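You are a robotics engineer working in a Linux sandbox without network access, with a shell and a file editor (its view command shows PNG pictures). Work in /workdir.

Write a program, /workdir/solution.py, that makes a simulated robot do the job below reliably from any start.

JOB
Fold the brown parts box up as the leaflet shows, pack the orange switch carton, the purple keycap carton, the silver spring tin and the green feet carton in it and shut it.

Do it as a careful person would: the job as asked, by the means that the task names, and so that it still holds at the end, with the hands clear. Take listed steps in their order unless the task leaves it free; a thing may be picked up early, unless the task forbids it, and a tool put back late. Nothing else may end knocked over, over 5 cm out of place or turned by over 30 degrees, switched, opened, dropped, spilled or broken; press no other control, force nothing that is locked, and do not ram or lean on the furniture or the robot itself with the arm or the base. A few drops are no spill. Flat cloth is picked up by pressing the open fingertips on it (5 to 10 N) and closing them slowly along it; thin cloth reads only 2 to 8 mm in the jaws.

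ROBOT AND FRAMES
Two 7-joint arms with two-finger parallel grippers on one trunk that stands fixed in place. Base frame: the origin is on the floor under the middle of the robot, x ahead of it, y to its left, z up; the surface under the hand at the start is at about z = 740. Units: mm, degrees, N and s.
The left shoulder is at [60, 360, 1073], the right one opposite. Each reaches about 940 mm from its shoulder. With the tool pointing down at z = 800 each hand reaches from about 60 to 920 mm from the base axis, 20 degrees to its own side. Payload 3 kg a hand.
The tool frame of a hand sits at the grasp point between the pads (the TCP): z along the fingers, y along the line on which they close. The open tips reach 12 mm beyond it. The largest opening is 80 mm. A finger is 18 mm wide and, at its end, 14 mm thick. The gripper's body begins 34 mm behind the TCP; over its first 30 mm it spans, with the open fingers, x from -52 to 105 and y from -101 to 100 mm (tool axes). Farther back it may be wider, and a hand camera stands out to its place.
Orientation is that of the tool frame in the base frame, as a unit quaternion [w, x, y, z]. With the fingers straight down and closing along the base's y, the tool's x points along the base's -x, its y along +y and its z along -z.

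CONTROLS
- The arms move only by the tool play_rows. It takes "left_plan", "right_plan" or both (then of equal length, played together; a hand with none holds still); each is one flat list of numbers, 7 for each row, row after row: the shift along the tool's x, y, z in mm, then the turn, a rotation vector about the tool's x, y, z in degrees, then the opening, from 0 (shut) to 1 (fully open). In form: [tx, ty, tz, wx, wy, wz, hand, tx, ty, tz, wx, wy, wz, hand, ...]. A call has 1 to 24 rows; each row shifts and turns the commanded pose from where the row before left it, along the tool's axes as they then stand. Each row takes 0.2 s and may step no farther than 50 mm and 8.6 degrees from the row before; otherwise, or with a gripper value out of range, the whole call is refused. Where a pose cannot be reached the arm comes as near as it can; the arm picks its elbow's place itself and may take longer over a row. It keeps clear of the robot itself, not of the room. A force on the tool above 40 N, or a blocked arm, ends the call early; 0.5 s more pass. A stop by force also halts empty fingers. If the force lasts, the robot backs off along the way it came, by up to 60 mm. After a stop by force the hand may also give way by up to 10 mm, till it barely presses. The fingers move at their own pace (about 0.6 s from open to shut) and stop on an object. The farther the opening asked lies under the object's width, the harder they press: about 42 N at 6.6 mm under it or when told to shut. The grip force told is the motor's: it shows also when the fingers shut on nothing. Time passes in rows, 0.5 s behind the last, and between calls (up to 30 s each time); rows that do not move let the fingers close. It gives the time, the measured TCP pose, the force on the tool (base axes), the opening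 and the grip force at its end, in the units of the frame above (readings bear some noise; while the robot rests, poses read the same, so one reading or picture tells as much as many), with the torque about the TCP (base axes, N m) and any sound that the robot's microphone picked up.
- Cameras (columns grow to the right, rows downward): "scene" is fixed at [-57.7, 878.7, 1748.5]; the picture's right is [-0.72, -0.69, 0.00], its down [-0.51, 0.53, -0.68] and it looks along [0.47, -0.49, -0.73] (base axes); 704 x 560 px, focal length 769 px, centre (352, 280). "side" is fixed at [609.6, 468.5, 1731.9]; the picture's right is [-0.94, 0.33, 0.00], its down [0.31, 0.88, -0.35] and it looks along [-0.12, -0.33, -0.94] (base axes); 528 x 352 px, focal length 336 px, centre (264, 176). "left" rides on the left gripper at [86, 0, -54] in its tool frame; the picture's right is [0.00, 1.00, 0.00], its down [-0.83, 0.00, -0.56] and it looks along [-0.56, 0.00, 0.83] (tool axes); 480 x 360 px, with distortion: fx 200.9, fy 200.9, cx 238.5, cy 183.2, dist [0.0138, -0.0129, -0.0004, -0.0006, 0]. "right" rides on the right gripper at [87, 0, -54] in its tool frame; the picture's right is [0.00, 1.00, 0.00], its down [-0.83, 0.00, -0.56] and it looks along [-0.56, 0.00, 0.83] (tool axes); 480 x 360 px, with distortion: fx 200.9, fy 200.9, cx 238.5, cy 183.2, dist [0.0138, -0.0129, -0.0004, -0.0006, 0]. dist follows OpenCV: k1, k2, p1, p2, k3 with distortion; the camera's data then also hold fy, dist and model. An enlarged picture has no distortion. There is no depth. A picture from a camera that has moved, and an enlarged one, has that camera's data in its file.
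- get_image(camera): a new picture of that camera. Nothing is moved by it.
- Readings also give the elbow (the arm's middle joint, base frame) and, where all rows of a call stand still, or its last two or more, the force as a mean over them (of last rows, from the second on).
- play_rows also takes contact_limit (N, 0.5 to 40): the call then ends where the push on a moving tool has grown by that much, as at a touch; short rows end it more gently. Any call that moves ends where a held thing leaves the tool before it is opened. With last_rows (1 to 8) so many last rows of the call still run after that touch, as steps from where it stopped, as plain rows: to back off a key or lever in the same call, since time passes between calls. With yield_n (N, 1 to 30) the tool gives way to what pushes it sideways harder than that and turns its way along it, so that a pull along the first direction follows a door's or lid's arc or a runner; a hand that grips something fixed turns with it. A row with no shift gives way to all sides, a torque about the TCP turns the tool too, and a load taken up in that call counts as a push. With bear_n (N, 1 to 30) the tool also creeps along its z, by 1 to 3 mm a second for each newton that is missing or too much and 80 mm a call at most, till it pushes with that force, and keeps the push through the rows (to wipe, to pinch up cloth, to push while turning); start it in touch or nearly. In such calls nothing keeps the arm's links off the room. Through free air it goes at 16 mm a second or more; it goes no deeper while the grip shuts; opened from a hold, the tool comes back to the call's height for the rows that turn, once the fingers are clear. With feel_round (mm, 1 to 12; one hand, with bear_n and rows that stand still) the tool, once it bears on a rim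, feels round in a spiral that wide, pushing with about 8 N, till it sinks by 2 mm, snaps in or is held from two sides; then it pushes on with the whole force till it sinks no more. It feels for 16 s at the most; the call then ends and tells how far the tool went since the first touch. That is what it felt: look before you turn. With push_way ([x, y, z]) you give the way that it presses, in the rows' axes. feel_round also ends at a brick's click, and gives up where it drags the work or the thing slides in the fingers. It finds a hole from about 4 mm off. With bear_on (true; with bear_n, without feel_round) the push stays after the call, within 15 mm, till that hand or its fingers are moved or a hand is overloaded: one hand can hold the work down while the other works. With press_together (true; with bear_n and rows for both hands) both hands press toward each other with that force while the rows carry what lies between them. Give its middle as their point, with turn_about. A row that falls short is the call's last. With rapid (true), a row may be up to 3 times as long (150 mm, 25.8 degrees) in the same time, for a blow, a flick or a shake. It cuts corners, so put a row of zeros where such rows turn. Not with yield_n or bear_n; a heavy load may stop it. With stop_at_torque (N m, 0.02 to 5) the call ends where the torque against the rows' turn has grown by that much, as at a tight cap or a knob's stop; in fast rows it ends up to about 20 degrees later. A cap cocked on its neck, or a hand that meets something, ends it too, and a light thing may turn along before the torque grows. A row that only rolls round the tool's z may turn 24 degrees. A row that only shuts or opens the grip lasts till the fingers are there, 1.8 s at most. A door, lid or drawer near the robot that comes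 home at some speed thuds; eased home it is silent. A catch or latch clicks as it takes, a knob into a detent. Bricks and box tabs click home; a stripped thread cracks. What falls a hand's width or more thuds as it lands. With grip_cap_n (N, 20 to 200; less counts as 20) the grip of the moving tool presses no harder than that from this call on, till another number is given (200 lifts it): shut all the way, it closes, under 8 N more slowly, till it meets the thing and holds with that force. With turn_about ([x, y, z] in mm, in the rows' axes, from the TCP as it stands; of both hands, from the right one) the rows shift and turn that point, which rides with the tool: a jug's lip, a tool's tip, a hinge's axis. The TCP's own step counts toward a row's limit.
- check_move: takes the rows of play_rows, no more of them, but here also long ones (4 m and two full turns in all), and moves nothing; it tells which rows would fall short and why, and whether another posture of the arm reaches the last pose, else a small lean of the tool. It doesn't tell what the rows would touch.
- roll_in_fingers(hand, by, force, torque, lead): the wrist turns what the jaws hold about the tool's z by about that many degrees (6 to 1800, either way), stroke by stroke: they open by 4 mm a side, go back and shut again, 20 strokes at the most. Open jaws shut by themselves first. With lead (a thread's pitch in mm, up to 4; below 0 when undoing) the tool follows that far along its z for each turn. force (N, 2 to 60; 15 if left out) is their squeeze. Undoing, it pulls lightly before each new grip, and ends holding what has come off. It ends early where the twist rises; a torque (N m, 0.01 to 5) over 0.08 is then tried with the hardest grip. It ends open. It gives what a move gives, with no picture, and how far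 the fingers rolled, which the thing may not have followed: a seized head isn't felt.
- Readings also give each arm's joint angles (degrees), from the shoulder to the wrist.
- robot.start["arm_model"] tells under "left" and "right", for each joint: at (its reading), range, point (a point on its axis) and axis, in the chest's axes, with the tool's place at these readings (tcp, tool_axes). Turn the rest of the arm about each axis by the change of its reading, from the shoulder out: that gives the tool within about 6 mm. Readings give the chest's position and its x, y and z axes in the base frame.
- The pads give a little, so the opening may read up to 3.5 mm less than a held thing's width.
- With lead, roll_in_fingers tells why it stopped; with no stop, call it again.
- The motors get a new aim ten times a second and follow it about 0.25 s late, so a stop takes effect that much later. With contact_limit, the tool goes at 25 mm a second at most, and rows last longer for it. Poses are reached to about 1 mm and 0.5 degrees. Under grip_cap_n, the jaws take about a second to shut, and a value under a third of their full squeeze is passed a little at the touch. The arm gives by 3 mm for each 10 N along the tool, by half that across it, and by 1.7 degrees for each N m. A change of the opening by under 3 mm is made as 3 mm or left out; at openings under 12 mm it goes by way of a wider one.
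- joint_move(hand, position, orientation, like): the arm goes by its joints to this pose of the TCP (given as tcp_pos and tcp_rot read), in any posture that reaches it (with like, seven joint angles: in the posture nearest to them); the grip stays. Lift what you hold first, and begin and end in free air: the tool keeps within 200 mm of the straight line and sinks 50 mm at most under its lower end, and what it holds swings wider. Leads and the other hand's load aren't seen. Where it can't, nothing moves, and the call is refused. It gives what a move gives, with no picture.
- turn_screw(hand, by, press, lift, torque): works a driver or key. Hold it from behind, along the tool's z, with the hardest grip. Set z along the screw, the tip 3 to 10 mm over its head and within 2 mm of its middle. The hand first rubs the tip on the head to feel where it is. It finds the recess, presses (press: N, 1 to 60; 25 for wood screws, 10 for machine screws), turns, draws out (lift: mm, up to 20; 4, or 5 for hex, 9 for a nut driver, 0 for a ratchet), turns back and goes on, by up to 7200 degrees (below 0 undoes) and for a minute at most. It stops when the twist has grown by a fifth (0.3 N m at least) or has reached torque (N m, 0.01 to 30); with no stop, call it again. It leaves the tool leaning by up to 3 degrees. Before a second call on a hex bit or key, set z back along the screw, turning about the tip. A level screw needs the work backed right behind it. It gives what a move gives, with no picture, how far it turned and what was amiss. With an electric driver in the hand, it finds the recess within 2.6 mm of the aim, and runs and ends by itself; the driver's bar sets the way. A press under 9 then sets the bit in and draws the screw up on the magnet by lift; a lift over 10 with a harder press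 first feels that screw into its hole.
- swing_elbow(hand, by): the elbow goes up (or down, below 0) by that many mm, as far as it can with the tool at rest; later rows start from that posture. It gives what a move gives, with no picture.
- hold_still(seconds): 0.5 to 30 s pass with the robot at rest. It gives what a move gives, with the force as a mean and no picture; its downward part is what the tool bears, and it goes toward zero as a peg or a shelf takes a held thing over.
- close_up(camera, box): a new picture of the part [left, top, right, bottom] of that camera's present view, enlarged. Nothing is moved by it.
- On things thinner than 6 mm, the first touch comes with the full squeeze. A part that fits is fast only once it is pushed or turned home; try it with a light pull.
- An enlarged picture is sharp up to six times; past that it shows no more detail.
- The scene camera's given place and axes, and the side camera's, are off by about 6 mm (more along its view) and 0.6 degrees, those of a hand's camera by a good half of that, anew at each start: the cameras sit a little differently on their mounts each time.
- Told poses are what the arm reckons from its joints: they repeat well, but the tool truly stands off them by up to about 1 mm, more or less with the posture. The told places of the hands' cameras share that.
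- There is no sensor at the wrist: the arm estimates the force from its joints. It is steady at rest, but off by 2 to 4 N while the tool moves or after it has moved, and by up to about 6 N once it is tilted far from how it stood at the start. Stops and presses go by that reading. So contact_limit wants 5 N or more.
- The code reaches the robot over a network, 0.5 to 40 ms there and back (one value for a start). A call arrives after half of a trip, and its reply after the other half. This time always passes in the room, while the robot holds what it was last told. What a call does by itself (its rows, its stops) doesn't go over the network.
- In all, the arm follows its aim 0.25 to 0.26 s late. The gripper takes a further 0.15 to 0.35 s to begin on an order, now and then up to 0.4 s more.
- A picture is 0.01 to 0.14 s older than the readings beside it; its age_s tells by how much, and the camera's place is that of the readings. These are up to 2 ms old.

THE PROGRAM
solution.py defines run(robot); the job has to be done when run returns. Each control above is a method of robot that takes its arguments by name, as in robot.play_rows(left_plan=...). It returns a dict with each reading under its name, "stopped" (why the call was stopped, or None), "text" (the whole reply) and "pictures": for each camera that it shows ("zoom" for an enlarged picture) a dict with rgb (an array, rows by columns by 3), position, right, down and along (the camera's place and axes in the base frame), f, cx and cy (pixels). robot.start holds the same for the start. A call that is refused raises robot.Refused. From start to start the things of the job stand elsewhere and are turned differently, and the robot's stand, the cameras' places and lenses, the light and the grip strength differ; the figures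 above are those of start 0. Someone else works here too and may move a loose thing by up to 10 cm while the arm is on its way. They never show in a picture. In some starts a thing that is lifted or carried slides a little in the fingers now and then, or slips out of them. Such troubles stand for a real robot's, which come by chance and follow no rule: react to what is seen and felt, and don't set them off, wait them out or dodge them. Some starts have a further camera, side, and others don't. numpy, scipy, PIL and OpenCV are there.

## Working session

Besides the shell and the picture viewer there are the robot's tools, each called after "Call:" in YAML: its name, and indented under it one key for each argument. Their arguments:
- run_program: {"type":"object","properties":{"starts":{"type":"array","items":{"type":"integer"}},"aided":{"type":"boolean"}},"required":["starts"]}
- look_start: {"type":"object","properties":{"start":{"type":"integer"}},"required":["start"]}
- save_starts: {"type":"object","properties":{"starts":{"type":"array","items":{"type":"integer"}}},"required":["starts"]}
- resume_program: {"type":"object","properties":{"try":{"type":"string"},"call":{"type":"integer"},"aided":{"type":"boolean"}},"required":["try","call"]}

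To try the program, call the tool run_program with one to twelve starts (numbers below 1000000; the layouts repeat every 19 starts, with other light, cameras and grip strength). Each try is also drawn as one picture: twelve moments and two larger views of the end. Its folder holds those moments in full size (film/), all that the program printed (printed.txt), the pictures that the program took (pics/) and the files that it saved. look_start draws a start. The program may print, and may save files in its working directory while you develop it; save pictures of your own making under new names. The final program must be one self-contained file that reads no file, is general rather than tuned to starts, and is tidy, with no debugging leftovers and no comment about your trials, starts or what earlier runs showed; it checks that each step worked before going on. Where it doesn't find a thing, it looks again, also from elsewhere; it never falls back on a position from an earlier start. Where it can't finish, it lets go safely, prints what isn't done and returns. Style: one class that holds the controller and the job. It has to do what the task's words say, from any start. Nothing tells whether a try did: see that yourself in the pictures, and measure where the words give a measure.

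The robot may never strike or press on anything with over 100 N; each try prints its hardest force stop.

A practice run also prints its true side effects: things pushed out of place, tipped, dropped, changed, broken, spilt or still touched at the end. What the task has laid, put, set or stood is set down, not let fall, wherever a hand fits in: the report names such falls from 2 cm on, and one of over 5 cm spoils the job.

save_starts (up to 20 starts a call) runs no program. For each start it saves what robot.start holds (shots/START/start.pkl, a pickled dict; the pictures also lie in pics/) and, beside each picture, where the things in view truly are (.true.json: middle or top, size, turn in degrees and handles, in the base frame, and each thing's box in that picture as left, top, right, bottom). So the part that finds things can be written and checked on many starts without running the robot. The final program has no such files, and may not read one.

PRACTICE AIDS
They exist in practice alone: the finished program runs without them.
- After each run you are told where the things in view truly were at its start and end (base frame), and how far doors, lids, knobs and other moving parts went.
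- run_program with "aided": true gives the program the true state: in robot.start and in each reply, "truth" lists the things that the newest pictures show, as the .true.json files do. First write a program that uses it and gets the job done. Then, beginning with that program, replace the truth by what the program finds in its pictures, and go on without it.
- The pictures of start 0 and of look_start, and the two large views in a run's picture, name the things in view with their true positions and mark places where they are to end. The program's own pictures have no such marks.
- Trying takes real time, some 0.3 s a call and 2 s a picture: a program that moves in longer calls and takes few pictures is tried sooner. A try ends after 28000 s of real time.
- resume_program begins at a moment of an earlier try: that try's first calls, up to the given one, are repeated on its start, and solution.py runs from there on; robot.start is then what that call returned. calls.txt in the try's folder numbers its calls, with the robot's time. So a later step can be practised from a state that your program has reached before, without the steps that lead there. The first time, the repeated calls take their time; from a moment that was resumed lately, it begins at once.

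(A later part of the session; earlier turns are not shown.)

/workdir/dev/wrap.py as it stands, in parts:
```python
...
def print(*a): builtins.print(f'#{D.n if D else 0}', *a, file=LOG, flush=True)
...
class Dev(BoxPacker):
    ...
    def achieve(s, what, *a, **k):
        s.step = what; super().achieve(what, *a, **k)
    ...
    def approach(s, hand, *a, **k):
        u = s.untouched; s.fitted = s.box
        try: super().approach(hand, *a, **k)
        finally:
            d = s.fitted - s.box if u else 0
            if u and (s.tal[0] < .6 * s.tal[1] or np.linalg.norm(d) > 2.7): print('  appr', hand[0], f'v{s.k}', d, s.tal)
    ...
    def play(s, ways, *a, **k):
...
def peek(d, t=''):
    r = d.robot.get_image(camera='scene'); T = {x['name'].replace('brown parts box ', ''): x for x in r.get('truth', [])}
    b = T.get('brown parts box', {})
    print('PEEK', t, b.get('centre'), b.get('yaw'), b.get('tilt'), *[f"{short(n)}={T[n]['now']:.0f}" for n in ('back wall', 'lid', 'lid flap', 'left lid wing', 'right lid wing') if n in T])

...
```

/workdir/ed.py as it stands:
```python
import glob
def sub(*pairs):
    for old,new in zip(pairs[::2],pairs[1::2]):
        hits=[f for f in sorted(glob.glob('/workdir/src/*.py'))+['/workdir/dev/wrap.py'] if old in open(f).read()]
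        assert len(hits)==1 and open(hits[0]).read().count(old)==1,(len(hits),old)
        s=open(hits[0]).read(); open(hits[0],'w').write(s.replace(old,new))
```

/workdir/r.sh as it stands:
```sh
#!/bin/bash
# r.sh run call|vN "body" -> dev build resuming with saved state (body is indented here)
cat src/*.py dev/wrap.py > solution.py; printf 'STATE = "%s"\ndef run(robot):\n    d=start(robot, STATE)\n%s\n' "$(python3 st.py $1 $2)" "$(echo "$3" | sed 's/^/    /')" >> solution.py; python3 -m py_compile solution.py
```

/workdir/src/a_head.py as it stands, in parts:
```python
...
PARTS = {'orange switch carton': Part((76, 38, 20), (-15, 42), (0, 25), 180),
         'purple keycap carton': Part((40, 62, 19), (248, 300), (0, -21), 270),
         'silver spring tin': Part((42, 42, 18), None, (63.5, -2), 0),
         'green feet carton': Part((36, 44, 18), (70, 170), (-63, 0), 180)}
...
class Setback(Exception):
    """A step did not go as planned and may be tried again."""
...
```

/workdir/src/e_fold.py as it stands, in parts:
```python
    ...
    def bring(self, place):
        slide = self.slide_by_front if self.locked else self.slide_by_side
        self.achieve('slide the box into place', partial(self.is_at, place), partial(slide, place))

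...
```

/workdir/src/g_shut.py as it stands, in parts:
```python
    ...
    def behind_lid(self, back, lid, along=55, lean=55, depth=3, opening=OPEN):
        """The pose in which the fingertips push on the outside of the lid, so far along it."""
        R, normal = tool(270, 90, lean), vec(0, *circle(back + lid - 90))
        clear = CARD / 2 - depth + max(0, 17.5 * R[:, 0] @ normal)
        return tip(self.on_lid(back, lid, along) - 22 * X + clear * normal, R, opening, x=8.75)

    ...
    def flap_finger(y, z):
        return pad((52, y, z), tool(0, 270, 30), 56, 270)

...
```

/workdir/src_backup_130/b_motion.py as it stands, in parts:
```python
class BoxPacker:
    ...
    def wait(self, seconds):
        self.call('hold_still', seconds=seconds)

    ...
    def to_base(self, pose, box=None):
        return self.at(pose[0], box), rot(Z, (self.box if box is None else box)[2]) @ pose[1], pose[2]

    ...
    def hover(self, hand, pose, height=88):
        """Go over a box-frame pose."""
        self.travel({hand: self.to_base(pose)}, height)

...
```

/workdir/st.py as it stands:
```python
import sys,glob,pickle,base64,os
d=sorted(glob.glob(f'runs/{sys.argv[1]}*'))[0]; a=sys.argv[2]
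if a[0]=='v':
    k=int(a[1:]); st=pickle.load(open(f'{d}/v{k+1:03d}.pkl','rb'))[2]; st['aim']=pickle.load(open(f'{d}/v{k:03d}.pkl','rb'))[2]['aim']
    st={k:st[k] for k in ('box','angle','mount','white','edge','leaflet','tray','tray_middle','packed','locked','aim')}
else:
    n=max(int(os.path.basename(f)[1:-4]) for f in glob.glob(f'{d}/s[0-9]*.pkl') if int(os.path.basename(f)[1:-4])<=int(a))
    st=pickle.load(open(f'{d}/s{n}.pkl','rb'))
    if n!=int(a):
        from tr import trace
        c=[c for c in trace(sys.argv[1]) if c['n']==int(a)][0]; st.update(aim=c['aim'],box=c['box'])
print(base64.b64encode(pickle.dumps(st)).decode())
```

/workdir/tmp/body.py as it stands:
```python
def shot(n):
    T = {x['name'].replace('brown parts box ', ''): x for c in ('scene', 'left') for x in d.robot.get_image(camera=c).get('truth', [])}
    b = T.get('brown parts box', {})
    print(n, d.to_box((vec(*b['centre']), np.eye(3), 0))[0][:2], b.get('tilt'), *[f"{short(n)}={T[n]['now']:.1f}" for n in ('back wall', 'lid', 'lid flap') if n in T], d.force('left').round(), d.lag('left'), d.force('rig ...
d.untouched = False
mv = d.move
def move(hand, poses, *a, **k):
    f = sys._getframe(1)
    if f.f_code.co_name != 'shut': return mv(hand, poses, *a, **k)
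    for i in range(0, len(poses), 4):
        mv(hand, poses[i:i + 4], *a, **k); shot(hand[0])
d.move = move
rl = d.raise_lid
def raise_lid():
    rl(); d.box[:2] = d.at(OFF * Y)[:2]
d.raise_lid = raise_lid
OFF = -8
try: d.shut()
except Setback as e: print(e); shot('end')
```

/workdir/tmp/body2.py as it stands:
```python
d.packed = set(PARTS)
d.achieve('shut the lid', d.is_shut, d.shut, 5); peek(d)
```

Call:
resume_program:
  try: "130_start6005"
  call: 610
  aided: true

```text
start 6005: the program crashed; ended at 1396 s after 221 calls; force stops 0; side effects: none; picture: runs/143_start6005/film.png
truly, at the start (base frame, mm): brown parts box middle [487.0, 187.0, 741.0], turned 44.0 degrees; orange switch carton middle [433.0, -98.0, 754.0], turned -7.0 degrees; brown parts box inside top [486.0, 189.0, 743.0], turned 44.0 degrees; purple keycap carton middle [514.0, -190.0, 753.0], turned -14.0 degrees; silver spring tin middle [415.0, -172.0, 753.0], turned -10.0 degrees; green feet carton middle [532.0, -116.0, 753.0], turned -4.0 degrees; blue order tray middle [471.0, -144.0, 746.0], turned -10.0 degrees; brown parts box right side middle [574.0, 272.0, 741.0], turned to 0.0 degrees (shut 90.0, open 0.0); brown parts box back wall middle [427.0, 249.0, 741.0], turned to -0.0 degrees (shut 90.0, open 0.0); brown parts box right back ear middle [514.0, 333.0, 741.0], turned to 0.0 degrees (shut 90.0, open 0.0); brown parts box front wall middle [547.0, 126.0, 741.0], turned to -0.0 degrees (shut 90.0, open 0.0); brown parts box right front ear middle [635.0, 209.0, 741.0], turned to -0.0 degrees (shut 90.0, open 0.0); brown parts box wall top middle [567.0, 106.0, 741.0], turned to -0.0 degrees (shut 90.0, open 0.0); brown parts box inner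 wall middle [586.0, 86.0, 741.0], turned to -0.0 degrees (shut 90.0, open 0.0); brown parts box left front ear middle [461.0, 40.0, 741.0], turned to -0.0 degrees (shut 90.0, open 0.0); brown parts box lid middle [371.0, 308.0, 741.0], turned to -0.0 degrees (shut 90.0, open 0.0)
truly, at the end (base frame, mm): brown parts box middle [478.0, 211.0, 741.0], turned -17.0 degrees; silver spring tin middle [539.0, 188.0, 752.0], turned -2.0 degrees; brown parts box lid flap middle [464.0, 166.0, 810.0], turned to 90.7 degrees (shut 90.0, open 0.0); brown parts box wall top middle [461.0, 155.0, 791.0], turned to 89.2 degrees (shut 90.0, open 0.0); brown parts box front wall middle [460.0, 152.0, 766.0], turned to 89.4 degrees (shut 90.0, open 0.0); brown parts box right lid wing middle [567.0, 187.0, 794.0], turned to 89.1 degrees (shut 90.0, open 0.0); brown parts box lid middle [482.0, 222.0, 810.0], turned to 74.8 degrees (shut 90.0, open 0.0); brown parts box right side middle [571.0, 182.0, 766.0], turned to 89.1 degrees (shut 90.0, open 0.0); brown parts box back wall middle [497.0, 272.0, 766.0], turned to 85.3 degrees (shut 90.0, open 0.0); brown parts box left lid wing middle [391.0, 241.0, 794.0], turned to 89.0 degrees (shut 90.0, open 0.0); brown parts box left side middle [385.0, 239.0, 766.0], turned to 89.1 degrees (shut 90.0, open 0.0); blue order tray middle [471.0, -144.0, 746.0], turned -10.0 degrees; yellow duster middle [643.0, 656.0, 767.0], its own corners [[661.0, 614.0, 745.0], [758.0, 653.0, 745.0], [683.0, 592.0, 745.0], [530.0, 662.0, 741.0]], 25% lying open; blue cloth basket middle [680.0, 660.0, 757.0], turned -90.0 degrees
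truly, parts that move: brown parts box right side turns from 90 (shut) to 0 (open) degrees: 0 at the start, 0 to 89.2 on the way, 89.1 at the end; brown parts box back wall turns from 90 (shut) to 0 (open) degrees: -0 at the start, -0 to 90.5 on the way, 85.3 at the end; brown parts box right back ear turns from 90 (shut) to 0 (open) degrees: 0 at the start, 0 to 90 on the way, 89.2 at the end; brown parts box front wall turns from 90 (shut) to 0 (open) degrees: -0 at the start, -0 to 90.1 on the way, 89.4 at the end; brown parts box right front ear turns from 90 (shut) to 0 (open) degrees: -0 at the start, -0 to 89.6 on the way, 89.6 at the end; brown parts box wall top turns from 90 (shut) to 0 (open) degrees: -0 at the start, -0 to 89.6 on the way, 89.2 at the end; brown parts box inner wall turns from 90 (shut) to 0 (open) degrees: -0 at the start, -0 to 91.6 on the way, 90.9 at the end; brown parts box left front ear turns from 90 (shut) to 0 (open) degrees: -0 at the start, -0 to 89.8 on the way, 89.6 at the end
Traceback (most recent call last):
  File "solution.py", line 1665, in run
    d.achieve('shut the lid', d.is_shut, d.shut, 5); peek(d)
    ~~~~~~~~~^^^^^^^^^^^^^^^^^^^^^^^^^^^^^^^^^^^^^^
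  File "solution.py", line 1539, in achieve
    s.step = what; super().achieve(what, *a, **k)
                   ~~~~~~~~~~~~~~~^^^^^^^^^^^^^^^
  File "solution.py", line 805, in achieve
    work()
    ~~~~^^
  File "solution.py", line 1476, in shut
    self.bring(self.across)
    ~~~~~~~~~~^^^^^^^^^^^^^
  File "solution.py", line 1248, in bring
    self.achieve('slide the box into place', partial(self.is_at, place), partial(slide, place))
    ~~~~~~~~~~~~^^^^^^^^^^^^^^^^^^^^^^^^^^^^^^^^^^^^^^^^^^^^^^^^^^^^^^^^^^^^^^^^^^^^^^^^^^^^^^^
  File "solution.py", line 1539, in achieve
    s.step = what; super().achieve(what, *a, **k)
                   ~~~~~~~~~~~~~~~^^^^^^^^^^^^^^^
  File "solution.py", line 811, in achieve
    raise Impasse(f'could not {what}')
<run_path>.Impasse: could not slide the box into place
```

```bash
cd /workdir; cat runs/143_start6005/log.txt | cut -c1-200
```

```text
#17 v4 stbip [500,153,-25]  fw=89 wt=88 iw=91 bw=50 lid=51 lf=24/16 ls=89 lbe=86 llw=90 rs=89 rfe=90 rbe=86 rlw=91
#38 v8 ltlo [499,153,-25]  bw=7 lid=22 lf=54
#67 v10 ltlo [501,158,-22]  bw=7/41 lid=53/64 lf=38/6 lfe=90
#88 v14 ltlo [500,158,-22]  lid=22 lf=54
#118 v16 ltlo [501,159,-20]  bw=49/43 lid=53/62 lf=34/7
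#139 v20 ltlo [500,159,-21]  bw=49/5 lid=24 lf=53
#158 shut the lid: the flap did not go in
#169 v22 ltlo [500,162,-17]  bw=85 lid=75 lf=91/70
#173   appr r v24 [-1.5  9.6  0.4] [478 538]
#173 slide the box into place: the box has moved
#182 v26 stbip [495,171,-17]  lf=91/71
#186   appr r v28 [-1.8 11.   0.1] [428 512]
#186 slide the box into place: the box has moved
#195 v30 stbip [490,186,-17]  lf=91/71
#199   appr r v32 [-0.9 10.9  0.6] [470 522]
#199 slide the box into place: the box has moved
#208 v34 stbip [484,199,-16]  lf=91/71
#212   appr r v36 [-2.4 11.5  0. ] [421 502]
#212 slide the box into place: the box has moved
#221 v38 stbip [478,212,-17]  lf=91/72
```

```bash
cd /workdir; python3 tr.py 143_start6005 39 66 | cut -c1-160
```

```text
#39 hover r8 [97 -55 122] lag[0.6 0.3 0.1] w80.0 F[1 -0 0]
#40 front_held r4 [97 -55 60] lag[-0.2 0.1 0] w80.0 F[0 0 1]
#41 front_held r7 [97 -55 51] lag[0 0.5 6.9] w79.8 F[1 -2 18]
#42 hover l24 [-22 280 192] lag[-0.1 -0.5 0.5] w31.5 F[3 1 0]
#43 raise_lid l4 [-22 280 39] lag[0.1 -0.6 0.6] w31.5 F[4 1 -0]
#44 raise_lid l8 [-22 200 39] lag[-0.9 0 1] w31.5 F[3 -1 -0]
#45 raise_lid l24 [-22 43 74] lag[-0.6 0.4 1] w31.5 F[4 1 -1]
#46 raise_lid l2 [-22 27 81] lag[-0.8 -0.2 0.8] w31.7 F[4 1 1]
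#47 raise_lid l6 [-22 27 81] lag[-0.2 0.3 0.7] w79.6 F[4 1 1]
#48 front_held r13 [97 -134 106] lag[0 0.2 -0.7] w80.0 F[-2 -0 0]
#49 shut r11 [52 -126 164] lag[-0.4 0.4 0] w55.9 F[-2 -0 -1]
#50 shut l2 [-22 22 76] lag[-0.2 0.6 1] w79.6 F[4 0 2]
#51 shut r12 [52 -46 108] lag[0 0.2 0.1] w55.9 F[-1 -0 0]
#52 shut r14 [52 -14 86] lag[-0.2 -0.9 0] w56.4 F[0 -3 2]
#53 shut l6 [-22 19 71] lag[0.1 3.6 4.8] w79.1 F[2 6 10] r6 [52 -17 76] lag[0.4 -0.3 2.4] w56.1 F[0 -3 4]
#54 shut l2 [-22 17 67] lag[0.1 5 7.9] w78.9 F[-1 8 22]
#55 shut r20 [52 -136 154] lag[0.4 -1.5 -0.1] w55.9 F[0 -1 0]
#56 shut l2 [-22 16 62] lag[0.2 1 1.4] w79.6 F[3 2 4]
#57 shut l1 [-22 15 59] lag[-0 1.1 2.4] w79.4 F[1 -1 8]
#58 shut l1 [-22 14 56] lag[0.3 1.4 4.5] w79.4 F[1 -0 12]
#59 shut l1 [-22 14 54] lag[0.5 1.7 5.6] w79.4 F[3 -0 14]
#60 wait hold_still
#61 shut l10 [-22 14 74] lag[-0.9 0.1 -0.1] w79.6 F[4 0 -1]
#62 rise l2 [-22 14 120] lag[-0.3 0.3 0.5] w79.8 F[3 -0 -2]
#63 look l23 [-78 215 218] lag[0 0.2 0.2] w79.6 F[1 -1 -0] r23 [78 -125 218] lag[0.1 -0.7 -0.2] w80.0 F[1 0 0]
#66 take_posture joint_move
```

```bash
cd /workdir; sed -i 's/^OFF = .*/OFF = 0/' tmp/body.py; ./r.sh 143_start6005 38 "$(cat tmp/body.py)"; sed -n 646,650p runs/143_start6005/calls.txt
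```

```text
646 1056.7 s get_image
647 1061.4 s joint_move
648 1062.1 s joint_move
649 1064.3 s play_rows
650 1065.6 s play_rows
```

Call:
resume_program:
  try: "143_start6005"
  call: 648
  aided: true

```text
start 6005: the program ran to its end; ended at 1122 s after 53 calls; force stops 0; side effects: none; picture: runs/144_start6005/film.png
truly, at the start (base frame, mm): brown parts box middle [487.0, 187.0, 741.0], turned 44.0 degrees; orange switch carton middle [433.0, -98.0, 754.0], turned -7.0 degrees; brown parts box inside top [486.0, 189.0, 743.0], turned 44.0 degrees; purple keycap carton middle [514.0, -190.0, 753.0], turned -14.0 degrees; silver spring tin middle [415.0, -172.0, 753.0], turned -10.0 degrees; green feet carton middle [532.0, -116.0, 753.0], turned -4.0 degrees; blue order tray middle [471.0, -144.0, 746.0], turned -10.0 degrees; brown parts box right side middle [574.0, 272.0, 741.0], turned to 0.0 degrees (shut 90.0, open 0.0); brown parts box back wall middle [427.0, 249.0, 741.0], turned to -0.0 degrees (shut 90.0, open 0.0); brown parts box right back ear middle [514.0, 333.0, 741.0], turned to 0.0 degrees (shut 90.0, open 0.0); brown parts box front wall middle [547.0, 126.0, 741.0], turned to -0.0 degrees (shut 90.0, open 0.0); brown parts box right front ear middle [635.0, 209.0, 741.0], turned to -0.0 degrees (shut 90.0, open 0.0); brown parts box wall top middle [567.0, 106.0, 741.0], turned to -0.0 degrees (shut 90.0, open 0.0); brown parts box inner wall middle [586.0, 86.0, 741.0], turned to -0.0 degrees (shut 90.0, open 0.0); brown parts box left front ear middle [461.0, 40.0, 741.0], turned to -0.0 degrees (shut 90.0, open 0.0); brown parts box lid middle [371.0, 308.0, 741.0], turned to -0.0 degrees (shut 90.0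, open 0.0)
truly, at the end (base frame, mm): brown parts box middle [499.0, 153.0, 741.0], turned -24.0 degrees; orange switch carton middle [512.0, 179.0, 753.0], turned 156.0 degrees; brown parts box inside top [500.0, 155.0, 743.0], turned -24.0 degrees; purple keycap carton middle [491.0, 136.0, 752.0], turned -23.0 degrees; silver spring tin middle [557.0, 129.0, 752.0], turned -9.0 degrees; green feet carton middle [441.0, 183.0, 752.0], turned -114.0 degrees; brown parts box lid middle [502.0, 160.0, 789.0], turned to 94.2 degrees (shut 90.0, open 0.0); brown parts box back wall middle [524.0, 211.0, 766.0], turned to 87.5 degrees (shut 90.0, open 0.0); brown parts box wall top middle [476.0, 100.0, 791.0], turned to 88.1 degrees (shut 90.0, open 0.0); brown parts box left back ear middle [459.0, 234.0, 766.0], turned to 89.5 degrees (shut 90.0, open 0.0); brown parts box left lid wing middle [416.0, 195.0, 771.0], turned to 89.1 degrees (shut 90.0, open 0.0); brown parts box lid flap middle [479.0, 107.0, 767.0], turned to 85.5 degrees (shut 90.0, open 0.0); brown parts box left side middle [410.0, 192.0, 766.0], turned to 89.5 degrees (shut 90.0, open 0.0); brown parts box inner wall middle [477.0, 103.0, 767.0], turned to 91.0 degrees (shut 90.0, open 0.0); brown parts box front wall middle [474.0, 97.0, 766.0], turned to 89.4 degrees (shut 90.0, open 0.0); brown parts box right back ear middle [586.0, 179.0, 766.0], turned to 89.5 degrees (shut 90.0, open 0.0)
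truly, parts that move: brown parts box right side turns from 90 (shut) to 0 (open) degrees: 0 at the start, 0 to 89.2 on the way, 89.1 at the end; brown parts box back wall turns from 90 (shut) to 0 (open) degrees: -0 at the start, -0 to 90.4 on the way, 87.5 at the end; brown parts box right back ear turns from 90 (shut) to 0 (open) degrees: 0 at the start, 0 to 89.6 on the way, 89.5 at the end; brown parts box front wall turns from 90 (shut) to 0 (open) degrees: -0 at the start, -0 to 90.1 on the way, 89.4 at the end; brown parts box right front ear turns from 90 (shut) to 0 (open) degrees: -0 at the start, -0 to -0 on the way, -0 at the end; brown parts box wall top turns from 90 (shut) to 0 (open) degrees: -0 at the start, -0 to 89.5 on the way, 88.1 at the end; brown parts box inner wall turns from 90 (shut) to 0 (open) degrees: -0 at the start, -0 to 91.6 on the way, 91 at the end; brown parts box left front ear turns from 90 (shut) to 0 (open) degrees: -0 at the start, -0 to -0 on the way, -0 at the end
```

```bash
cd /workdir; cat runs/144_start6005/log.txt | cut -c1-200
```

```text
#11 r [-0.2 -2.5] 0 bw=82.9 lid=62.1 lf=53.8 [5. 1. 0.] [-0.4  0.7  0.5] [-2. -1. -1.]
#12 l [-0.2 -2.5] 0 bw=84.9 lid=68.3 lf=53.8 [ 3. -0.  2.] [-0.2  0.7  0.9] [-2. -1. -1.]
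#13 r [-0.2 -2.5] 0 bw=84.5 lid=68.5 lf=53.8 [3. 0. 3.] [-0.2  1.2  1. ] [-1.  0.  1.]
#14 r [-0.2 -2.5] 0 bw=84.2 lid=69.1 lf=66.1 [4. 1. 1.] [-0.2  1.3  0.8] [-1. -1.  1.]
#15 r [-0.2 -0.3] 0 bw=84.3 lid=69.5 lf=82.8 [2. 2. 1.] [-0.4  1.5  0.9] [ 1. -2.  1.]
#16 r [-0.2 -0.3] 0 bw=84.2 lid=69.1 lf=103.9 [2. 3. 2.] [-0.4  2.   1.3] [ 1. -4.  1.]
#17 r [-0.2 -0.3] 0 bw=84.2 lid=69.1 lf=109.1 [1. 3. 3.] [-0.4  2.   1.3] [ 1. -4.  2.]
#19 l [-0.2 -0.3] 0 bw=86.5 lid=76.3 lf=108.2 [5. 5. 8.] [0.4 2.2 3.6] [ 1. -4. -1.]
#20 r [-0.7 -1.6] 0 bw=86.1 lid=80.0 lf=93.7 [ 4. -0.  2.] [-0.4  0.4  1.3] [-1.  1.  0.]
#21 l [ 0.2 -1.2] 0 bw=86.7 lid=84.9 lf=92.2 [ 3. -1.  3.] [-0.1  0.3  1.7] [-1.  1.  0.]
#22 l [-0.2 -0.3] 0 bw=87.2 lid=89.5 lf=89.5 [4. 0. 4.] [0.1 0.4 0.8] [-1.  1.  0.]
#23 l [-0.2 -0.3] 0 bw=87.4 lid=92.0 lf=87.6 [3. 0. 5.] [-0.   0.7  1.7] [-1.  1.  0.]
#24 l [-0.2 -0.3] 0 bw=87.5 lid=93.1 lf=86.6 [2. 0. 6.] [0.1 1.1 2.3] [-0.  1. -0.]
```

```bash
cd /workdir; cat > tmp/e5.py <<'EOF'
from ed import sub
sub("for flap in range(60, 121, 5)], 4)", "for flap in np.linspace(60, 120, 48)])")
sub("way = np.linspace(0, 1, 7)[1:]\n        self.play({'right': [self.to_base(self.before_flap", "way = np.linspace(0, 1, 19)[1:]\n        self.play({'right': [self.to_base(self.before_flap")
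sub("60 + 9 * t)) for t in way]}, 6)", "60 + 9 * t)) for t in way]})")
sub("(8, 0, 110), (16, 0, 78)", "(3, 0, 117), (16, 0, 84)")
sub("""            self.wait(5)
""", """            self.wait(8)
""")
EOF
PYTHONPATH=$PYTHONPATH:. python3 tmp/e5.py; ./r.sh 130_start6005 610 "$(cat tmp/body2.py)"
```

```text
(no output)
```

Call:
resume_program:
  try: "130_start6005"
  call: 610
  aided: true

```text
start 6005: the program ran to its end; ended at 1143 s after 69 calls; force stops 0; side effects: none; picture: runs/145_start6005/film.png
truly, at the start (base frame, mm): brown parts box middle [487.0, 187.0, 741.0], turned 44.0 degrees; orange switch carton middle [433.0, -98.0, 754.0], turned -7.0 degrees; brown parts box inside top [486.0, 189.0, 743.0], turned 44.0 degrees; purple keycap carton middle [514.0, -190.0, 753.0], turned -14.0 degrees; silver spring tin middle [415.0, -172.0, 753.0], turned -10.0 degrees; green feet carton middle [532.0, -116.0, 753.0], turned -4.0 degrees; blue order tray middle [471.0, -144.0, 746.0], turned -10.0 degrees; brown parts box right side middle [574.0, 272.0, 741.0], turned to 0.0 degrees (shut 90.0, open 0.0); brown parts box back wall middle [427.0, 249.0, 741.0], turned to -0.0 degrees (shut 90.0, open 0.0); brown parts box right back ear middle [514.0, 333.0, 741.0], turned to 0.0 degrees (shut 90.0, open 0.0); brown parts box front wall middle [547.0, 126.0, 741.0], turned to -0.0 degrees (shut 90.0, open 0.0); brown parts box right front ear middle [635.0, 209.0, 741.0], turned to -0.0 degrees (shut 90.0, open 0.0); brown parts box wall top middle [567.0, 106.0, 741.0], turned to -0.0 degrees (shut 90.0, open 0.0); brown parts box inner wall middle [586.0, 86.0, 741.0], turned to -0.0 degrees (shut 90.0, open 0.0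); brown parts box left front ear middle [461.0, 40.0, 741.0], turned to -0.0 degrees (shut 90.0, open 0.0); brown parts box lid middle [371.0, 308.0, 741.0], turned to -0.0 degrees (shut 90.0, open 0.0)
truly, at the end (base frame, mm): brown parts box middle [499.0, 152.0, 741.0], turned -23.0 degrees; orange switch carton middle [511.0, 178.0, 753.0], turned 156.0 degrees; brown parts box inside top [500.0, 154.0, 743.0], turned -23.0 degrees; purple keycap carton middle [491.0, 134.0, 752.0], turned -23.0 degrees; silver spring tin middle [557.0, 128.0, 752.0], turned -9.0 degrees; green feet carton middle [441.0, 181.0, 752.0], turned -114.0 degrees; brown parts box wall top middle [476.0, 98.0, 791.0], turned to 88.4 degrees (shut 90.0, open 0.0); brown parts box front wall middle [475.0, 95.0, 766.0], turned to 89.4 degrees (shut 90.0, open 0.0); brown parts box inner wall middle [477.0, 102.0, 767.0], turned to 90.8 degrees (shut 90.0, open 0.0); brown parts box lid flap middle [479.0, 106.0, 768.0], turned to 85.9 degrees (shut 90.0, open 0.0); brown parts box lid middle [502.0, 159.0, 789.0], turned to 93.8 degrees (shut 90.0, open 0.0); brown parts box right lid wing middle [586.0, 120.0, 771.0], turned to 89.7 degrees (shut 90.0, open 0.0); brown parts box right side middle [588.0, 114.0, 766.0], turned to 89.5 degrees (shut 90.0, open 0.0); brown parts box left back ear middle [459.0, 233.0, 766.0], turned to 89.4 degrees (shut 90.0, open 0.0); brown parts box back wall middle [524.0, 210.0, 766.0], turned to 87.5 degrees (shut 90.0, open 0.0); blue order tray middle [471.0, -144.0, 746.0], turned -10.0 degrees
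truly, parts that move: brown parts box right side turns from 90 (shut) to 0 (open) degrees: 0 at the start, 0 to 89.5 on the way, 89.5 at the end; brown parts box back wall turns from 90 (shut) to 0 (open) degrees: -0 at the start, -0 to 90.2 on the way, 87.5 at the end; brown parts box right back ear turns from 90 (shut) to 0 (open) degrees: 0 at the start, 0 to 89.5 on the way, 89.4 at the end; brown parts box front wall turns from 90 (shut) to 0 (open) degrees: -0 at the start, -0 to 90.5 on the way, 89.4 at the end; brown parts box right front ear turns from 90 (shut) to 0 (open) degrees: -0 at the start, -0 to 89.6 on the way, 89.6 at the end; brown parts box wall top turns from 90 (shut) to 0 (open) degrees: -0 at the start, -0 to 89.5 on the way, 88.4 at the end; brown parts box inner wall turns from 90 (shut) to 0 (open) degrees: -0 at the start, -0 to 91.7 on the way, 90.8 at the end; brown parts box left front ear turns from 90 (shut) to 0 (open) degrees: -0 at the start, -0 to -0 on the way, -0 at the end
```

```bash
cd /workdir; cat runs/145_start6005/log.txt | cut -c1-200;  python3 tr.py 145_start6005 20 68 | grep "shut\|crease" | cut -c1-160
```

```text
#17 v4 stbip [500,153,-25]  fw=89 wt=88 iw=91 bw=50 lid=51 lf=24/17 ls=89 lbe=86 llw=90 rs=89 rfe=90 rbe=86 rlw=91
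#38 v8 ltlo [500,154,-25]  bw=7/0 lid=15/25 lf=63
#68 v10 ltlo [500,154,-23]  bw=88 lid=94 lf=86
#68 PEEK  [499.0, 152.0, 741.0] -23.0 0 bw=88 lid=94 lf=86 rlw=90
#25 crease_flap l5 [-45 57 169] lag[-0.6 -0.1 0.3] w80.0 F[0 -0 1]
#26 crease_flap l1 [-45 57 169] lag[-0.2 0.1 -0] w2.8 F[0 -1 -0]
#27 crease_flap l15 [-45 211 31] lag[0 0.9 -0.2] w2.8 F[-1 1 1]
#29 crease_flap l6 [-45 219 70] lag[0.1 -0.8 -0.4] w2.8 F[2 -2 -1]
#49 shut r11 [52 -126 164] lag[-0.1 -0 0.4] w55.9 F[-0 0 -0]
#50 shut l2 [-22 22 76] lag[-0.4 -0 1.4] w80.0 F[4 1 3]
#51 shut r12 [52 -46 108] lag[-0.2 0.3 0] w55.9 F[-1 -0 1]
#52 shut r24 [52 -30 91] lag[0.3 -0.4 0.8] w56.1 F[-1 -3 1]
#53 shut r24 [52 -14 86] lag[0.1 -1 0.4] w56.6 F[-1 -4 1]
#54 shut l18 [-22 19 71] lag[-0.1 1.4 2.2] w79.8 F[2 2 5] r18 [52 -17 76] lag[0.4 -0.8 -0.3] w56.6 F[0 -2 -1]
#55 shut l2 [-22 17 67] lag[0.7 2.1 4.2] w79.6 F[2 4 10]
#56 shut r20 [52 -136 154] lag[-0.1 0.3 0.1] w55.9 F[-1 -1 -0]
#57 shut l2 [-22 16 62] lag[0.6 -0.1 1.9] w79.8 F[2 0 3]
#58 shut l1 [-22 15 59] lag[-0.2 0.1 1.8] w79.8 F[3 1 4]
#59 shut l1 [-22 14 56] lag[-0.1 0.2 2.1] w79.8 F[3 -0 3]
#60 shut l1 [-22 14 54] lag[0 0.5 2.4] w79.8 F[3 -1 6]
#62 shut l10 [-22 14 74] lag[-0.1 0 0.3] w80.0 F[3 -0 -1]
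```

```bash
cd /workdir; cat > tmp/e6.py <<'EOF'
from ed import sub
sub("""        self.bring(self.across)
        self.achieve('lay the lid open', self.is_laid_open, self.crease_flap)
        self.raise_lid()
        self.move('right', [self.flap_finger(-150, 150)])
""", """        if self.angle['back wall'] + self.angle['lid'] < 140:
            self.bring(self.across)
            self.achieve('lay the lid open', self.is_laid_open, self.crease_flap)
            self.raise_lid()
        else:
            self.approach('left', self.behind_lid(89.5, 52), 130)
        self.angle.update({'back wall': 89.5, 'lid': 90, 'lid flap': 90})
        self.hover('right', self.flap_finger(-150, 150))
""")
EOF
PYTHONPATH=$PYTHONPATH:. python3 tmp/e6.py; ./r.sh 143_start6005 169 "$(cat tmp/body2.py)"
```

```text
(no output)
```

Call:
resume_program:
  try: "143_start6005"
  call: 779
  aided: true

```text
start 6005: the program crashed; ended at 1378 s after 27 calls; force stops 2, the hardest at 49 N; side effects: none; picture: runs/146_start6005/film.png
truly, at the start (base frame, mm): brown parts box middle [487.0, 187.0, 741.0], turned 44.0 degrees; orange switch carton middle [433.0, -98.0, 754.0], turned -7.0 degrees; brown parts box inside top [486.0, 189.0, 743.0], turned 44.0 degrees; purple keycap carton middle [514.0, -190.0, 753.0], turned -14.0 degrees; silver spring tin middle [415.0, -172.0, 753.0], turned -10.0 degrees; green feet carton middle [532.0, -116.0, 753.0], turned -4.0 degrees; blue order tray middle [471.0, -144.0, 746.0], turned -10.0 degrees; brown parts box right side middle [574.0, 272.0, 741.0], turned to 0.0 degrees (shut 90.0, open 0.0); brown parts box back wall middle [427.0, 249.0, 741.0], turned to -0.0 degrees (shut 90.0, open 0.0);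 brown parts box right back ear middle [514.0, 333.0, 741.0], turned to 0.0 degrees (shut 90.0, open 0.0); brown parts box front wall middle [547.0, 126.0, 741.0], turned to -0.0 degrees (shut 90.0, open 0.0); brown parts box right front ear middle [635.0, 209.0, 741.0], turned to -0.0 degrees (shut 90.0, open 0.0); brown parts box wall top middle [567.0, 106.0, 741.0], turned to -0.0 degrees (shut 90.0, open 0.0); brown parts box inner wall middle [586.0, 86.0, 741.0], turned to -0.0 degrees (shut 90.0, open 0.0); brown parts box left front ear middle [461.0, 40.0, 741.0], turned to -0.0 degrees (shut 90.0, open 0.0); brown parts box lid middle [371.0, 308.0, 741.0], turned to -0.0 degrees (shut 90.0, open 0.0)
truly, at the end (base frame, mm): brown parts box middle [478.0, 48.0, 741.0], turned -19.0 degrees; orange switch carton middle [490.0, 76.0, 753.0], turned 161.0 degrees; brown parts box inside top [479.0, 50.0, 743.0], turned -19.0 degrees; purple keycap carton middle [472.0, 28.0, 752.0], turned -19.0 degrees; silver spring tin middle [540.0, 26.0, 752.0], turned -4.0 degrees; green feet carton middle [418.0, 73.0, 752.0], turned -110.0 degrees; brown parts box wall top middle [460.0, -8.0, 791.0], turned to 87.6 degrees (shut 90.0, open 0.0); brown parts box lid flap middle [542.0, 237.0, 835.0], turned to 53.2 degrees (shut 90.0, open 0.0); brown parts box right side middle [570.0, 17.0, 766.0], turned to 89.1 degrees (shut 90.0, open 0.0); brown parts box inner wall middle [461.0, -4.0, 767.0], turned to 91.5 degrees (shut 90.0, open 0.0); brown parts box front wall middle [459.0, -11.0, 766.0], turned to 89.4 degrees (shut 90.0, open 0.0); brown parts box right back ear middle [563.0, 83.0, 766.0], turned to 86.0 degrees (shut 90.0, open 0.0); brown parts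 box left front ear middle [396.0, 14.0, 766.0], turned to 89.6 degrees (shut 90.0, open 0.0); brown parts box left lid wing middle [438.0, 216.0, 796.0], turned to 89.5 degrees (shut 90.0, open 0.0); brown parts box right lid wing middle [612.0, 158.0, 796.0], turned to 90.1 degrees (shut 90.0, open 0.0); brown parts box lid middle [528.0, 195.0, 780.0], turned to 32.8 degrees (shut 90.0, open 0.0)
truly, parts that move: brown parts box right side turns from 90 (shut) to 0 (open) degrees: 0 at the start, 0 to 89.1 on the way, 89.1 at the end; brown parts box back wall turns from 90 (shut) to 0 (open) degrees: -0 at the start, -11.7 to 90.2 on the way, 4.8 at the end; brown parts box right back ear turns from 90 (shut) to 0 (open) degrees: 0 at the start, 0 to 89.4 on the way, 86 at the end; brown parts box front wall turns from 90 (shut) to 0 (open) degrees: -0 at the start, -0 to 90.5 on the way, 89.4 at the end; brown parts box right front ear turns from 90 (shut) to 0 (open) degrees: -0 at the start, -0 to -0 on the way, -0 at the end; brown parts box wall top turns from 90 (shut) to 0 (open) degrees: -0 at the start, -0 to 88.3 on the way, 87.6 at the end; brown parts box inner wall turns from 90 (shut) to 0 (open) degrees: -0 at the start, -0 to 91.5 on the way, 91.5 at the end; brown parts box left front ear turns from 90 (shut) to 0 (open) degrees: -0 at the start, -0 to 89.6 on the way, 89.6 at the end
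Traceback (most recent call last):
  File "solution.py", line 1669, in run
    d.achieve('shut the lid', d.is_shut, d.shut, 5); peek(d)
    ~~~~~~~~~^^^^^^^^^^^^^^^^^^^^^^^^^^^^^^^^^^^^^^
  File "solution.py", line 1543, in achieve
    s.step = what; super().achieve(what, *a, **k)
                   ~~~~~~~~~~~~~~~^^^^^^^^^^^^^^^
  File "solution.py", line 809, in achieve
    self.inspect(before)
    ~~~~~~~~~~~~^^^^^^^^
  File "solution.py", line 1581, in inspect
    super().inspect(*a); s.report('insp')
    ~~~~~~~~~~~~~~~^^^^
  File "solution.py", line 787, in inspect
    raise Impasse('the box was lost from sight')
<run_path>.Impasse: the box was lost from sight
```

```bash
cd /workdir; cat runs/146_start6005/log.txt | cut -c1-200;  python3 tr.py 146_start6005 0 22 | cut -c1-160
```

```text
#4   appr l v2 [  6.3 -10.1   0.1] [ 89 583]
#4 shut the lid: the box has moved
#1 hover l24 [-24 41 130] lag[0.2 -0.1 0.6] w80.0 F[3 0 -1]
#2 hover l2 [-22 26 123] lag[-0.1 -0.2 0.7] w80.0 F[3 -0 -1]
#5 let_go l1 [-22 26 123] lag[-0.1 0.1 0.6] w80.0 F[4 -1 -1]
#6 let_go l2 [-22 26 138] lag[0 0 0.2] w80.0 F[4 1 -2]
#7 let_go l7 [-22 26 208] lag[0.5 -0.1 -0.4] w80.0 F[2 -0 -2]
#8 let_go r1 [59 -136 218] lag[0.1 -0.1 -0.4] w80.0 F[-1 0 0]
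#9 look l24 [-53 208 217] lag[-0.7 -0.1 0.2] w80.0 F[1 0 -2] r24 [56 -133 218] lag[-0.1 -0 0] w80.0 F[-0 -0 1]
#10 look l2 [-56 223 218] lag[-0.9 -0.4 -0.2] w80.0 F[1 -0 -1] r2 [56 -133 218] lag[-0.1 -0 0] w80.0 F[-0 0 1]
#13 look l3 [54 -134 218] lag[0.5 0 0.2] w80.0 F[-0 1 -0] r3 [-54 224 218] lag[0.1 -0.6 0.3] w80.0 F[-1 -2 -0]
#16 look l3 [61 -242 218] lag[0.9 0.1 -0.3] w80.0 F[-1 1 -0] r3 [-49 115 218] lag[0.6 -0.5 0.4] w80.0 F[-0 0 0]
#19 look l4 [78 -79 218] lag[0.2 -0.3 -0.6] w80.0 F[-2 1 -1] r4 [-33 278 218] lag[0.7 -0.6 0.4] w80.0 F[1 -3 -0]
#22 look l7 [36 -370 218] lag[0.8 1.2 0.3] w80.0 F[-1 1 0] r7 [-85 -17 218] lag[-0.6 -0 1.5] w80.0 F[-1 -0 0]
```

```bash
cd /workdir; cat > tmp/body3.py <<'EOF'
d.packed = set(PARTS)
bf, sh, tries = d.before_flap, d.shut, []
d.before_flap = lambda lid, flap: bf(lid, min(flap, CLIP) if len(tries) == 1 else flap)
def shut():
    tries.append(1); print('TRY', d.angle['back wall'], d.angle['lid'], d.angle['lid flap']); sh()
CLIP = 88
with suppress(Impasse): d.achieve('shut the lid', d.is_shut, shut, 5)
peek(d)
EOF
./r.sh 130_start6005 583 "$(cat tmp/body3.py)"
```

```text
(no output)
```

Call:
resume_program:
  try: "130_start6005"
  call: 583
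  aided: true

```text
start 6005: the program ran to its end; ended at 1154 s after 102 calls; force stops 0; side effects: none; picture: runs/147_start6005/film.png
truly, at the start (base frame, mm): brown parts box middle [487.0, 187.0, 741.0], turned 44.0 degrees; orange switch carton middle [433.0, -98.0, 754.0], turned -7.0 degrees; brown parts box inside top [486.0, 189.0, 743.0], turned 44.0 degrees; purple keycap carton middle [514.0, -190.0, 753.0], turned -14.0 degrees; silver spring tin middle [415.0, -172.0, 753.0], turned -10.0 degrees; green feet carton middle [532.0, -116.0, 753.0], turned -4.0 degrees; blue order tray middle [471.0, -144.0, 746.0], turned -10.0 degrees; brown parts box right side middle [574.0, 272.0, 741.0], turned to 0.0 degrees (shut 90.0, open 0.0); brown parts box back wall middle [427.0, 249.0, 741.0], turned to -0.0 degrees (shut 90.0, open 0.0); brown parts box right back ear middle [514.0, 333.0, 741.0], turned to 0.0 degrees (shut 90.0, open 0.0); brown parts box front wall middle [547.0, 126.0, 741.0], turned to -0.0 degrees (shut 90.0, open 0.0); brown parts box right front ear middle [635.0, 209.0, 741.0], turned to -0.0 degrees (shut 90.0, open 0.0); brown parts box wall top middle [567.0, 106.0, 741.0], turned to -0.0 degrees (shut 90.0, open 0.0); brown parts box inner wall middle [586.0, 86.0, 741.0], turned to -0.0 degrees (shut 90.0, open 0.0); brown parts box left front ear middle [461.0, 40.0, 741.0], turned to -0.0 degrees (shut 90.0, open 0.0); brown parts box lid middle [371.0, 308.0, 741.0], turned to -0.0 degrees (shut 90.0, open 0.0)
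truly, at the end (base frame, mm): brown parts box middle [498.0, 150.0, 741.0], turned -24.0 degrees; orange switch carton middle [510.0, 174.0, 753.0], turned 156.0 degrees; brown parts box inside top [499.0, 151.0, 743.0], turned -24.0 degrees; purple keycap carton middle [489.0, 131.0, 752.0], turned -24.0 degrees; silver spring tin middle [555.0, 122.0, 752.0], turned -10.0 degrees; green feet carton middle [441.0, 177.0, 752.0], turned -114.0 degrees; brown parts box wall top middle [474.0, 96.0, 791.0], turned to 88.6 degrees (shut 90.0, open 0.0); brown parts box front wall middle [473.0, 93.0, 766.0], turned to 89.4 degrees (shut 90.0, open 0.0); brown parts box inner wall middle [476.0, 100.0, 767.0], turned to 90.6 degrees (shut 90.0, open 0.0); brown parts box lid flap middle [478.0, 104.0, 766.0], turned to 85.2 degrees (shut 90.0, open 0.0); brown parts box lid middle [501.0, 156.0, 788.0], turned to 94.5 degrees (shut 90.0, open 0.0); brown parts box right lid wing middle [584.0, 117.0, 770.0], turned to 90.6 degrees (shut 90.0, open 0.0); brown parts box right side middle [586.0, 110.0, 766.0], turned to 89.6 degrees (shut 90.0, open 0.0); brown parts box left back ear middle [459.0, 231.0, 766.0], turned to 89.5 degrees (shut 90.0, open 0.0); brown parts box back wall middle [524.0, 207.0, 766.0], turned to 87.6 degrees (shut 90.0, open 0.0); brown parts box right back ear middle [585.0, 175.0, 766.0], turned to 89.5 degrees (shut 90.0, open 0.0)
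truly, parts that move: brown parts box right side turns from 90 (shut) to 0 (open) degrees: 0 at the start, 0 to 89.6 on the way, 89.6 at the end; brown parts box back wall turns from 90 (shut) to 0 (open) degrees: -0 at the start, -0 to 90.5 on the way, 87.6 at the end; brown parts box right back ear turns from 90 (shut) to 0 (open) degrees: 0 at the start, 0 to 90 on the way, 89.5 at the end; brown parts box front wall turns from 90 (shut) to 0 (open) degrees: -0 at the start, -0 to 90.4 on the way, 89.4 at the end; brown parts box right front ear turns from 90 (shut) to 0 (open) degrees: -0 at the start, -0 to 89.6 on the way, 89.6 at the end; brown parts box wall top turns from 90 (shut) to 0 (open) degrees: -0 at the start, -0 to 89.8 on the way, 88.6 at the end; brown parts box inner wall turns from 90 (shut) to 0 (open) degrees: -0 at the start, -0 to 91.5 on the way, 90.6 at the end; brown parts box left front ear turns from 90 (shut) to 0 (open) degrees: -0 at the start, -0 to -0 on the way, -0 at the end
```

```bash
cd /workdir; cat runs/147_start6005/log.txt | cut -c1-200
```

```text
#0 TRY 20.764083839277284 0 56.532394531426895
#22 shut the lid: the flap did not go in
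#33 v4 ltlo [484,113,-24] ERR [0.7 1.7 0. ] [488 629] fw=89 wt=90 iw=90 bw=21/38 lid=41/61 lf=58/32 ls=89 llw=90 rs=89 rbe=86 rlw=91
#33 TRY 37.81576765667323 61.03532384866914 31.902826549457238
#50 v8 stbip [500,153,-25]  bw=49/39 lid=40/56 lf=58/36 lbe=86 rfe=90
#71 v12 ltlo [500,154,-25]  bw=8/0 lid=14/25
#101 v14 ltlo [498,151,-24]  bw=88 lid=94 lf=85
#101 PEEK  [498.0, 150.0, 741.0] -24.0 0 bw=88 lid=94 lf=85 rlw=91
```

```bash
cd /workdir; cat > tmp/body3.py <<'EOF'
d.packed = set(PARTS)
bl, sh, tries = d.behind_lid, d.shut, []
def behind(back, lid, *a, **k):
    if lid == 84 and len(tries) == 1: raise Setback('test')
    return bl(back, lid, *a, **k)
d.behind_lid = behind
def shut():
    tries.append(1); print('TRY', d.angle['back wall'], d.angle['lid'], d.angle['lid flap']); peek(d); sh()
with suppress(Impasse): d.achieve('shut the lid', d.is_shut, shut, 5)
peek(d)
EOF
./r.sh 130_start6005 583 "$(cat tmp/body3.py)"
```

```text
(no output)
```

Call:
resume_program:
  try: "130_start6005"
  call: 583
  aided: true

```text
start 6005: the program ran to its end; ended at 1067 s after 59 calls; force stops 0; side effects: none; picture: runs/148_start6005/film.png
truly, at the start (base frame, mm): brown parts box middle [487.0, 187.0, 741.0], turned 44.0 degrees; orange switch carton middle [433.0, -98.0, 754.0], turned -7.0 degrees; brown parts box inside top [486.0, 189.0, 743.0], turned 44.0 degrees; purple keycap carton middle [514.0, -190.0, 753.0], turned -14.0 degrees; silver spring tin middle [415.0, -172.0, 753.0], turned -10.0 degrees; green feet carton middle [532.0, -116.0, 753.0], turned -4.0 degrees; blue order tray middle [471.0, -144.0, 746.0], turned -10.0 degrees; brown parts box right side middle [574.0, 272.0, 741.0], turned to 0.0 degrees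 (shut 90.0, open 0.0); brown parts box back wall middle [427.0, 249.0, 741.0], turned to -0.0 degrees (shut 90.0, open 0.0); brown parts box right back ear middle [514.0, 333.0, 741.0], turned to 0.0 degrees (shut 90.0, open 0.0); brown parts box front wall middle [547.0, 126.0, 741.0], turned to -0.0 degrees (shut 90.0, open 0.0); brown parts box right front ear middle [635.0, 209.0, 741.0], turned to -0.0 degrees (shut 90.0, open 0.0); brown parts box wall top middle [567.0, 106.0, 741.0], turned to -0.0 degrees (shut 90.0, open 0.0); brown parts box inner wall middle [586.0, 86.0, 741.0], turned to -0.0 degrees (shut 90.0, open 0.0); brown parts box left front ear middle [461.0, 40.0, 741.0], turned to -0.0 degrees (shut 90.0, open 0.0); brown parts box lid middle [371.0, 308.0, 741.0], turned to -0.0 degrees (shut 90.0, open 0.0)
truly, at the end (base frame, mm): brown parts box middle [500.0, 149.0, 741.0], turned -24.0 degrees; orange switch carton middle [511.0, 172.0, 753.0], turned 156.0 degrees; brown parts box inside top [500.0, 150.0, 743.0], turned -24.0 degrees; purple keycap carton middle [491.0, 130.0, 752.0], turned -24.0 degrees; silver spring tin middle [557.0, 122.0, 752.0], turned -9.0 degrees; green feet carton middle [442.0, 176.0, 752.0], turned -114.0 degrees; brown parts box wall top middle [476.0, 95.0, 791.0], turned to 89.5 degrees (shut 90.0, open 0.0); brown parts box front wall middle [474.0, 92.0, 766.0], turned to 89.4 degrees (shut 90.0, open 0.0); brown parts box inner wall middle [477.0, 99.0, 766.0], turned to 89.6 degrees (shut 90.0, open 0.0); brown parts box lid flap middle [479.0, 103.0, 767.0], turned to 85.5 degrees (shut 90.0, open 0.0); brown parts box lid middle [502.0, 155.0, 789.0], turned to 94.2 degrees (shut 90.0, open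 0.0); brown parts box right lid wing middle [585.0, 116.0, 771.0], turned to 90.5 degrees (shut 90.0, open 0.0); brown parts box right side middle [588.0, 109.0, 766.0], turned to 89.5 degrees (shut 90.0, open 0.0); brown parts box left back ear middle [460.0, 230.0, 766.0], turned to 89.5 degrees (shut 90.0, open 0.0); brown parts box back wall middle [525.0, 206.0, 766.0], turned to 87.5 degrees (shut 90.0, open 0.0); blue order tray middle [471.0, -144.0, 746.0], turned -10.0 degrees
truly, parts that move: brown parts box right side turns from 90 (shut) to 0 (open) degrees: 0 at the start, 0 to 89.5 on the way, 89.5 at the end; brown parts box back wall turns from 90 (shut) to 0 (open) degrees: -0 at the start, -0 to 90.5 on the way, 87.5 at the end; brown parts box right back ear turns from 90 (shut) to 0 (open) degrees: 0 at the start, 0 to 90.1 on the way, 89.5 at the end; brown parts box front wall turns from 90 (shut) to 0 (open) degrees: -0 at the start, -0 to 90.1 on the way, 89.4 at the end; brown parts box right front ear turns from 90 (shut) to 0 (open) degrees: -0 at the start, -0 to -0 on the way, -0 at the end; brown parts box wall top turns from 90 (shut) to 0 (open) degrees: -0 at the start, -0 to 89.6 on the way, 89.5 at the end; brown parts box inner wall turns from 90 (shut) to 0 (open) degrees: -0 at the start, -0 to 89.7 on the way, 89.6 at the end; brown parts box left front ear turns from 90 (shut) to 0 (open) degrees: -0 at the start, -0 to -0 on the way, -0 at the end
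```

```bash
cd /workdir; cat runs/148_start6005/log.txt | cut -c1-200
```

```text
#0 TRY 20.764083839277284 0 56.532394531426895
#0 PEEK  [501.0, 151.0, 741.0] -25.0 0 bw=21 lid=-0 lf=57 llw=90
#21 shut the lid: test
#32 v4 ltlo [500,149,-24]  fw=89 wt=90 iw=90 bw=87 lid=86 lf=92 ls=89 lbe=89 llw=90 rs=89 rbe=89/84 rlw=91
#32 TRY 87.43897345923486 85.01628380702158 89.67544191439362
#32 PEEK  [499.0, 148.0, 741.0] -24.0 0 bw=87 lid=86 lf=92 rlw=91
#56 v8 ltlo [500,150,-23]  lid=94 lf=86
#56 PEEK  [500.0, 149.0, 741.0] -24.0 0 bw=88 lid=94 lf=86 rlw=90
```

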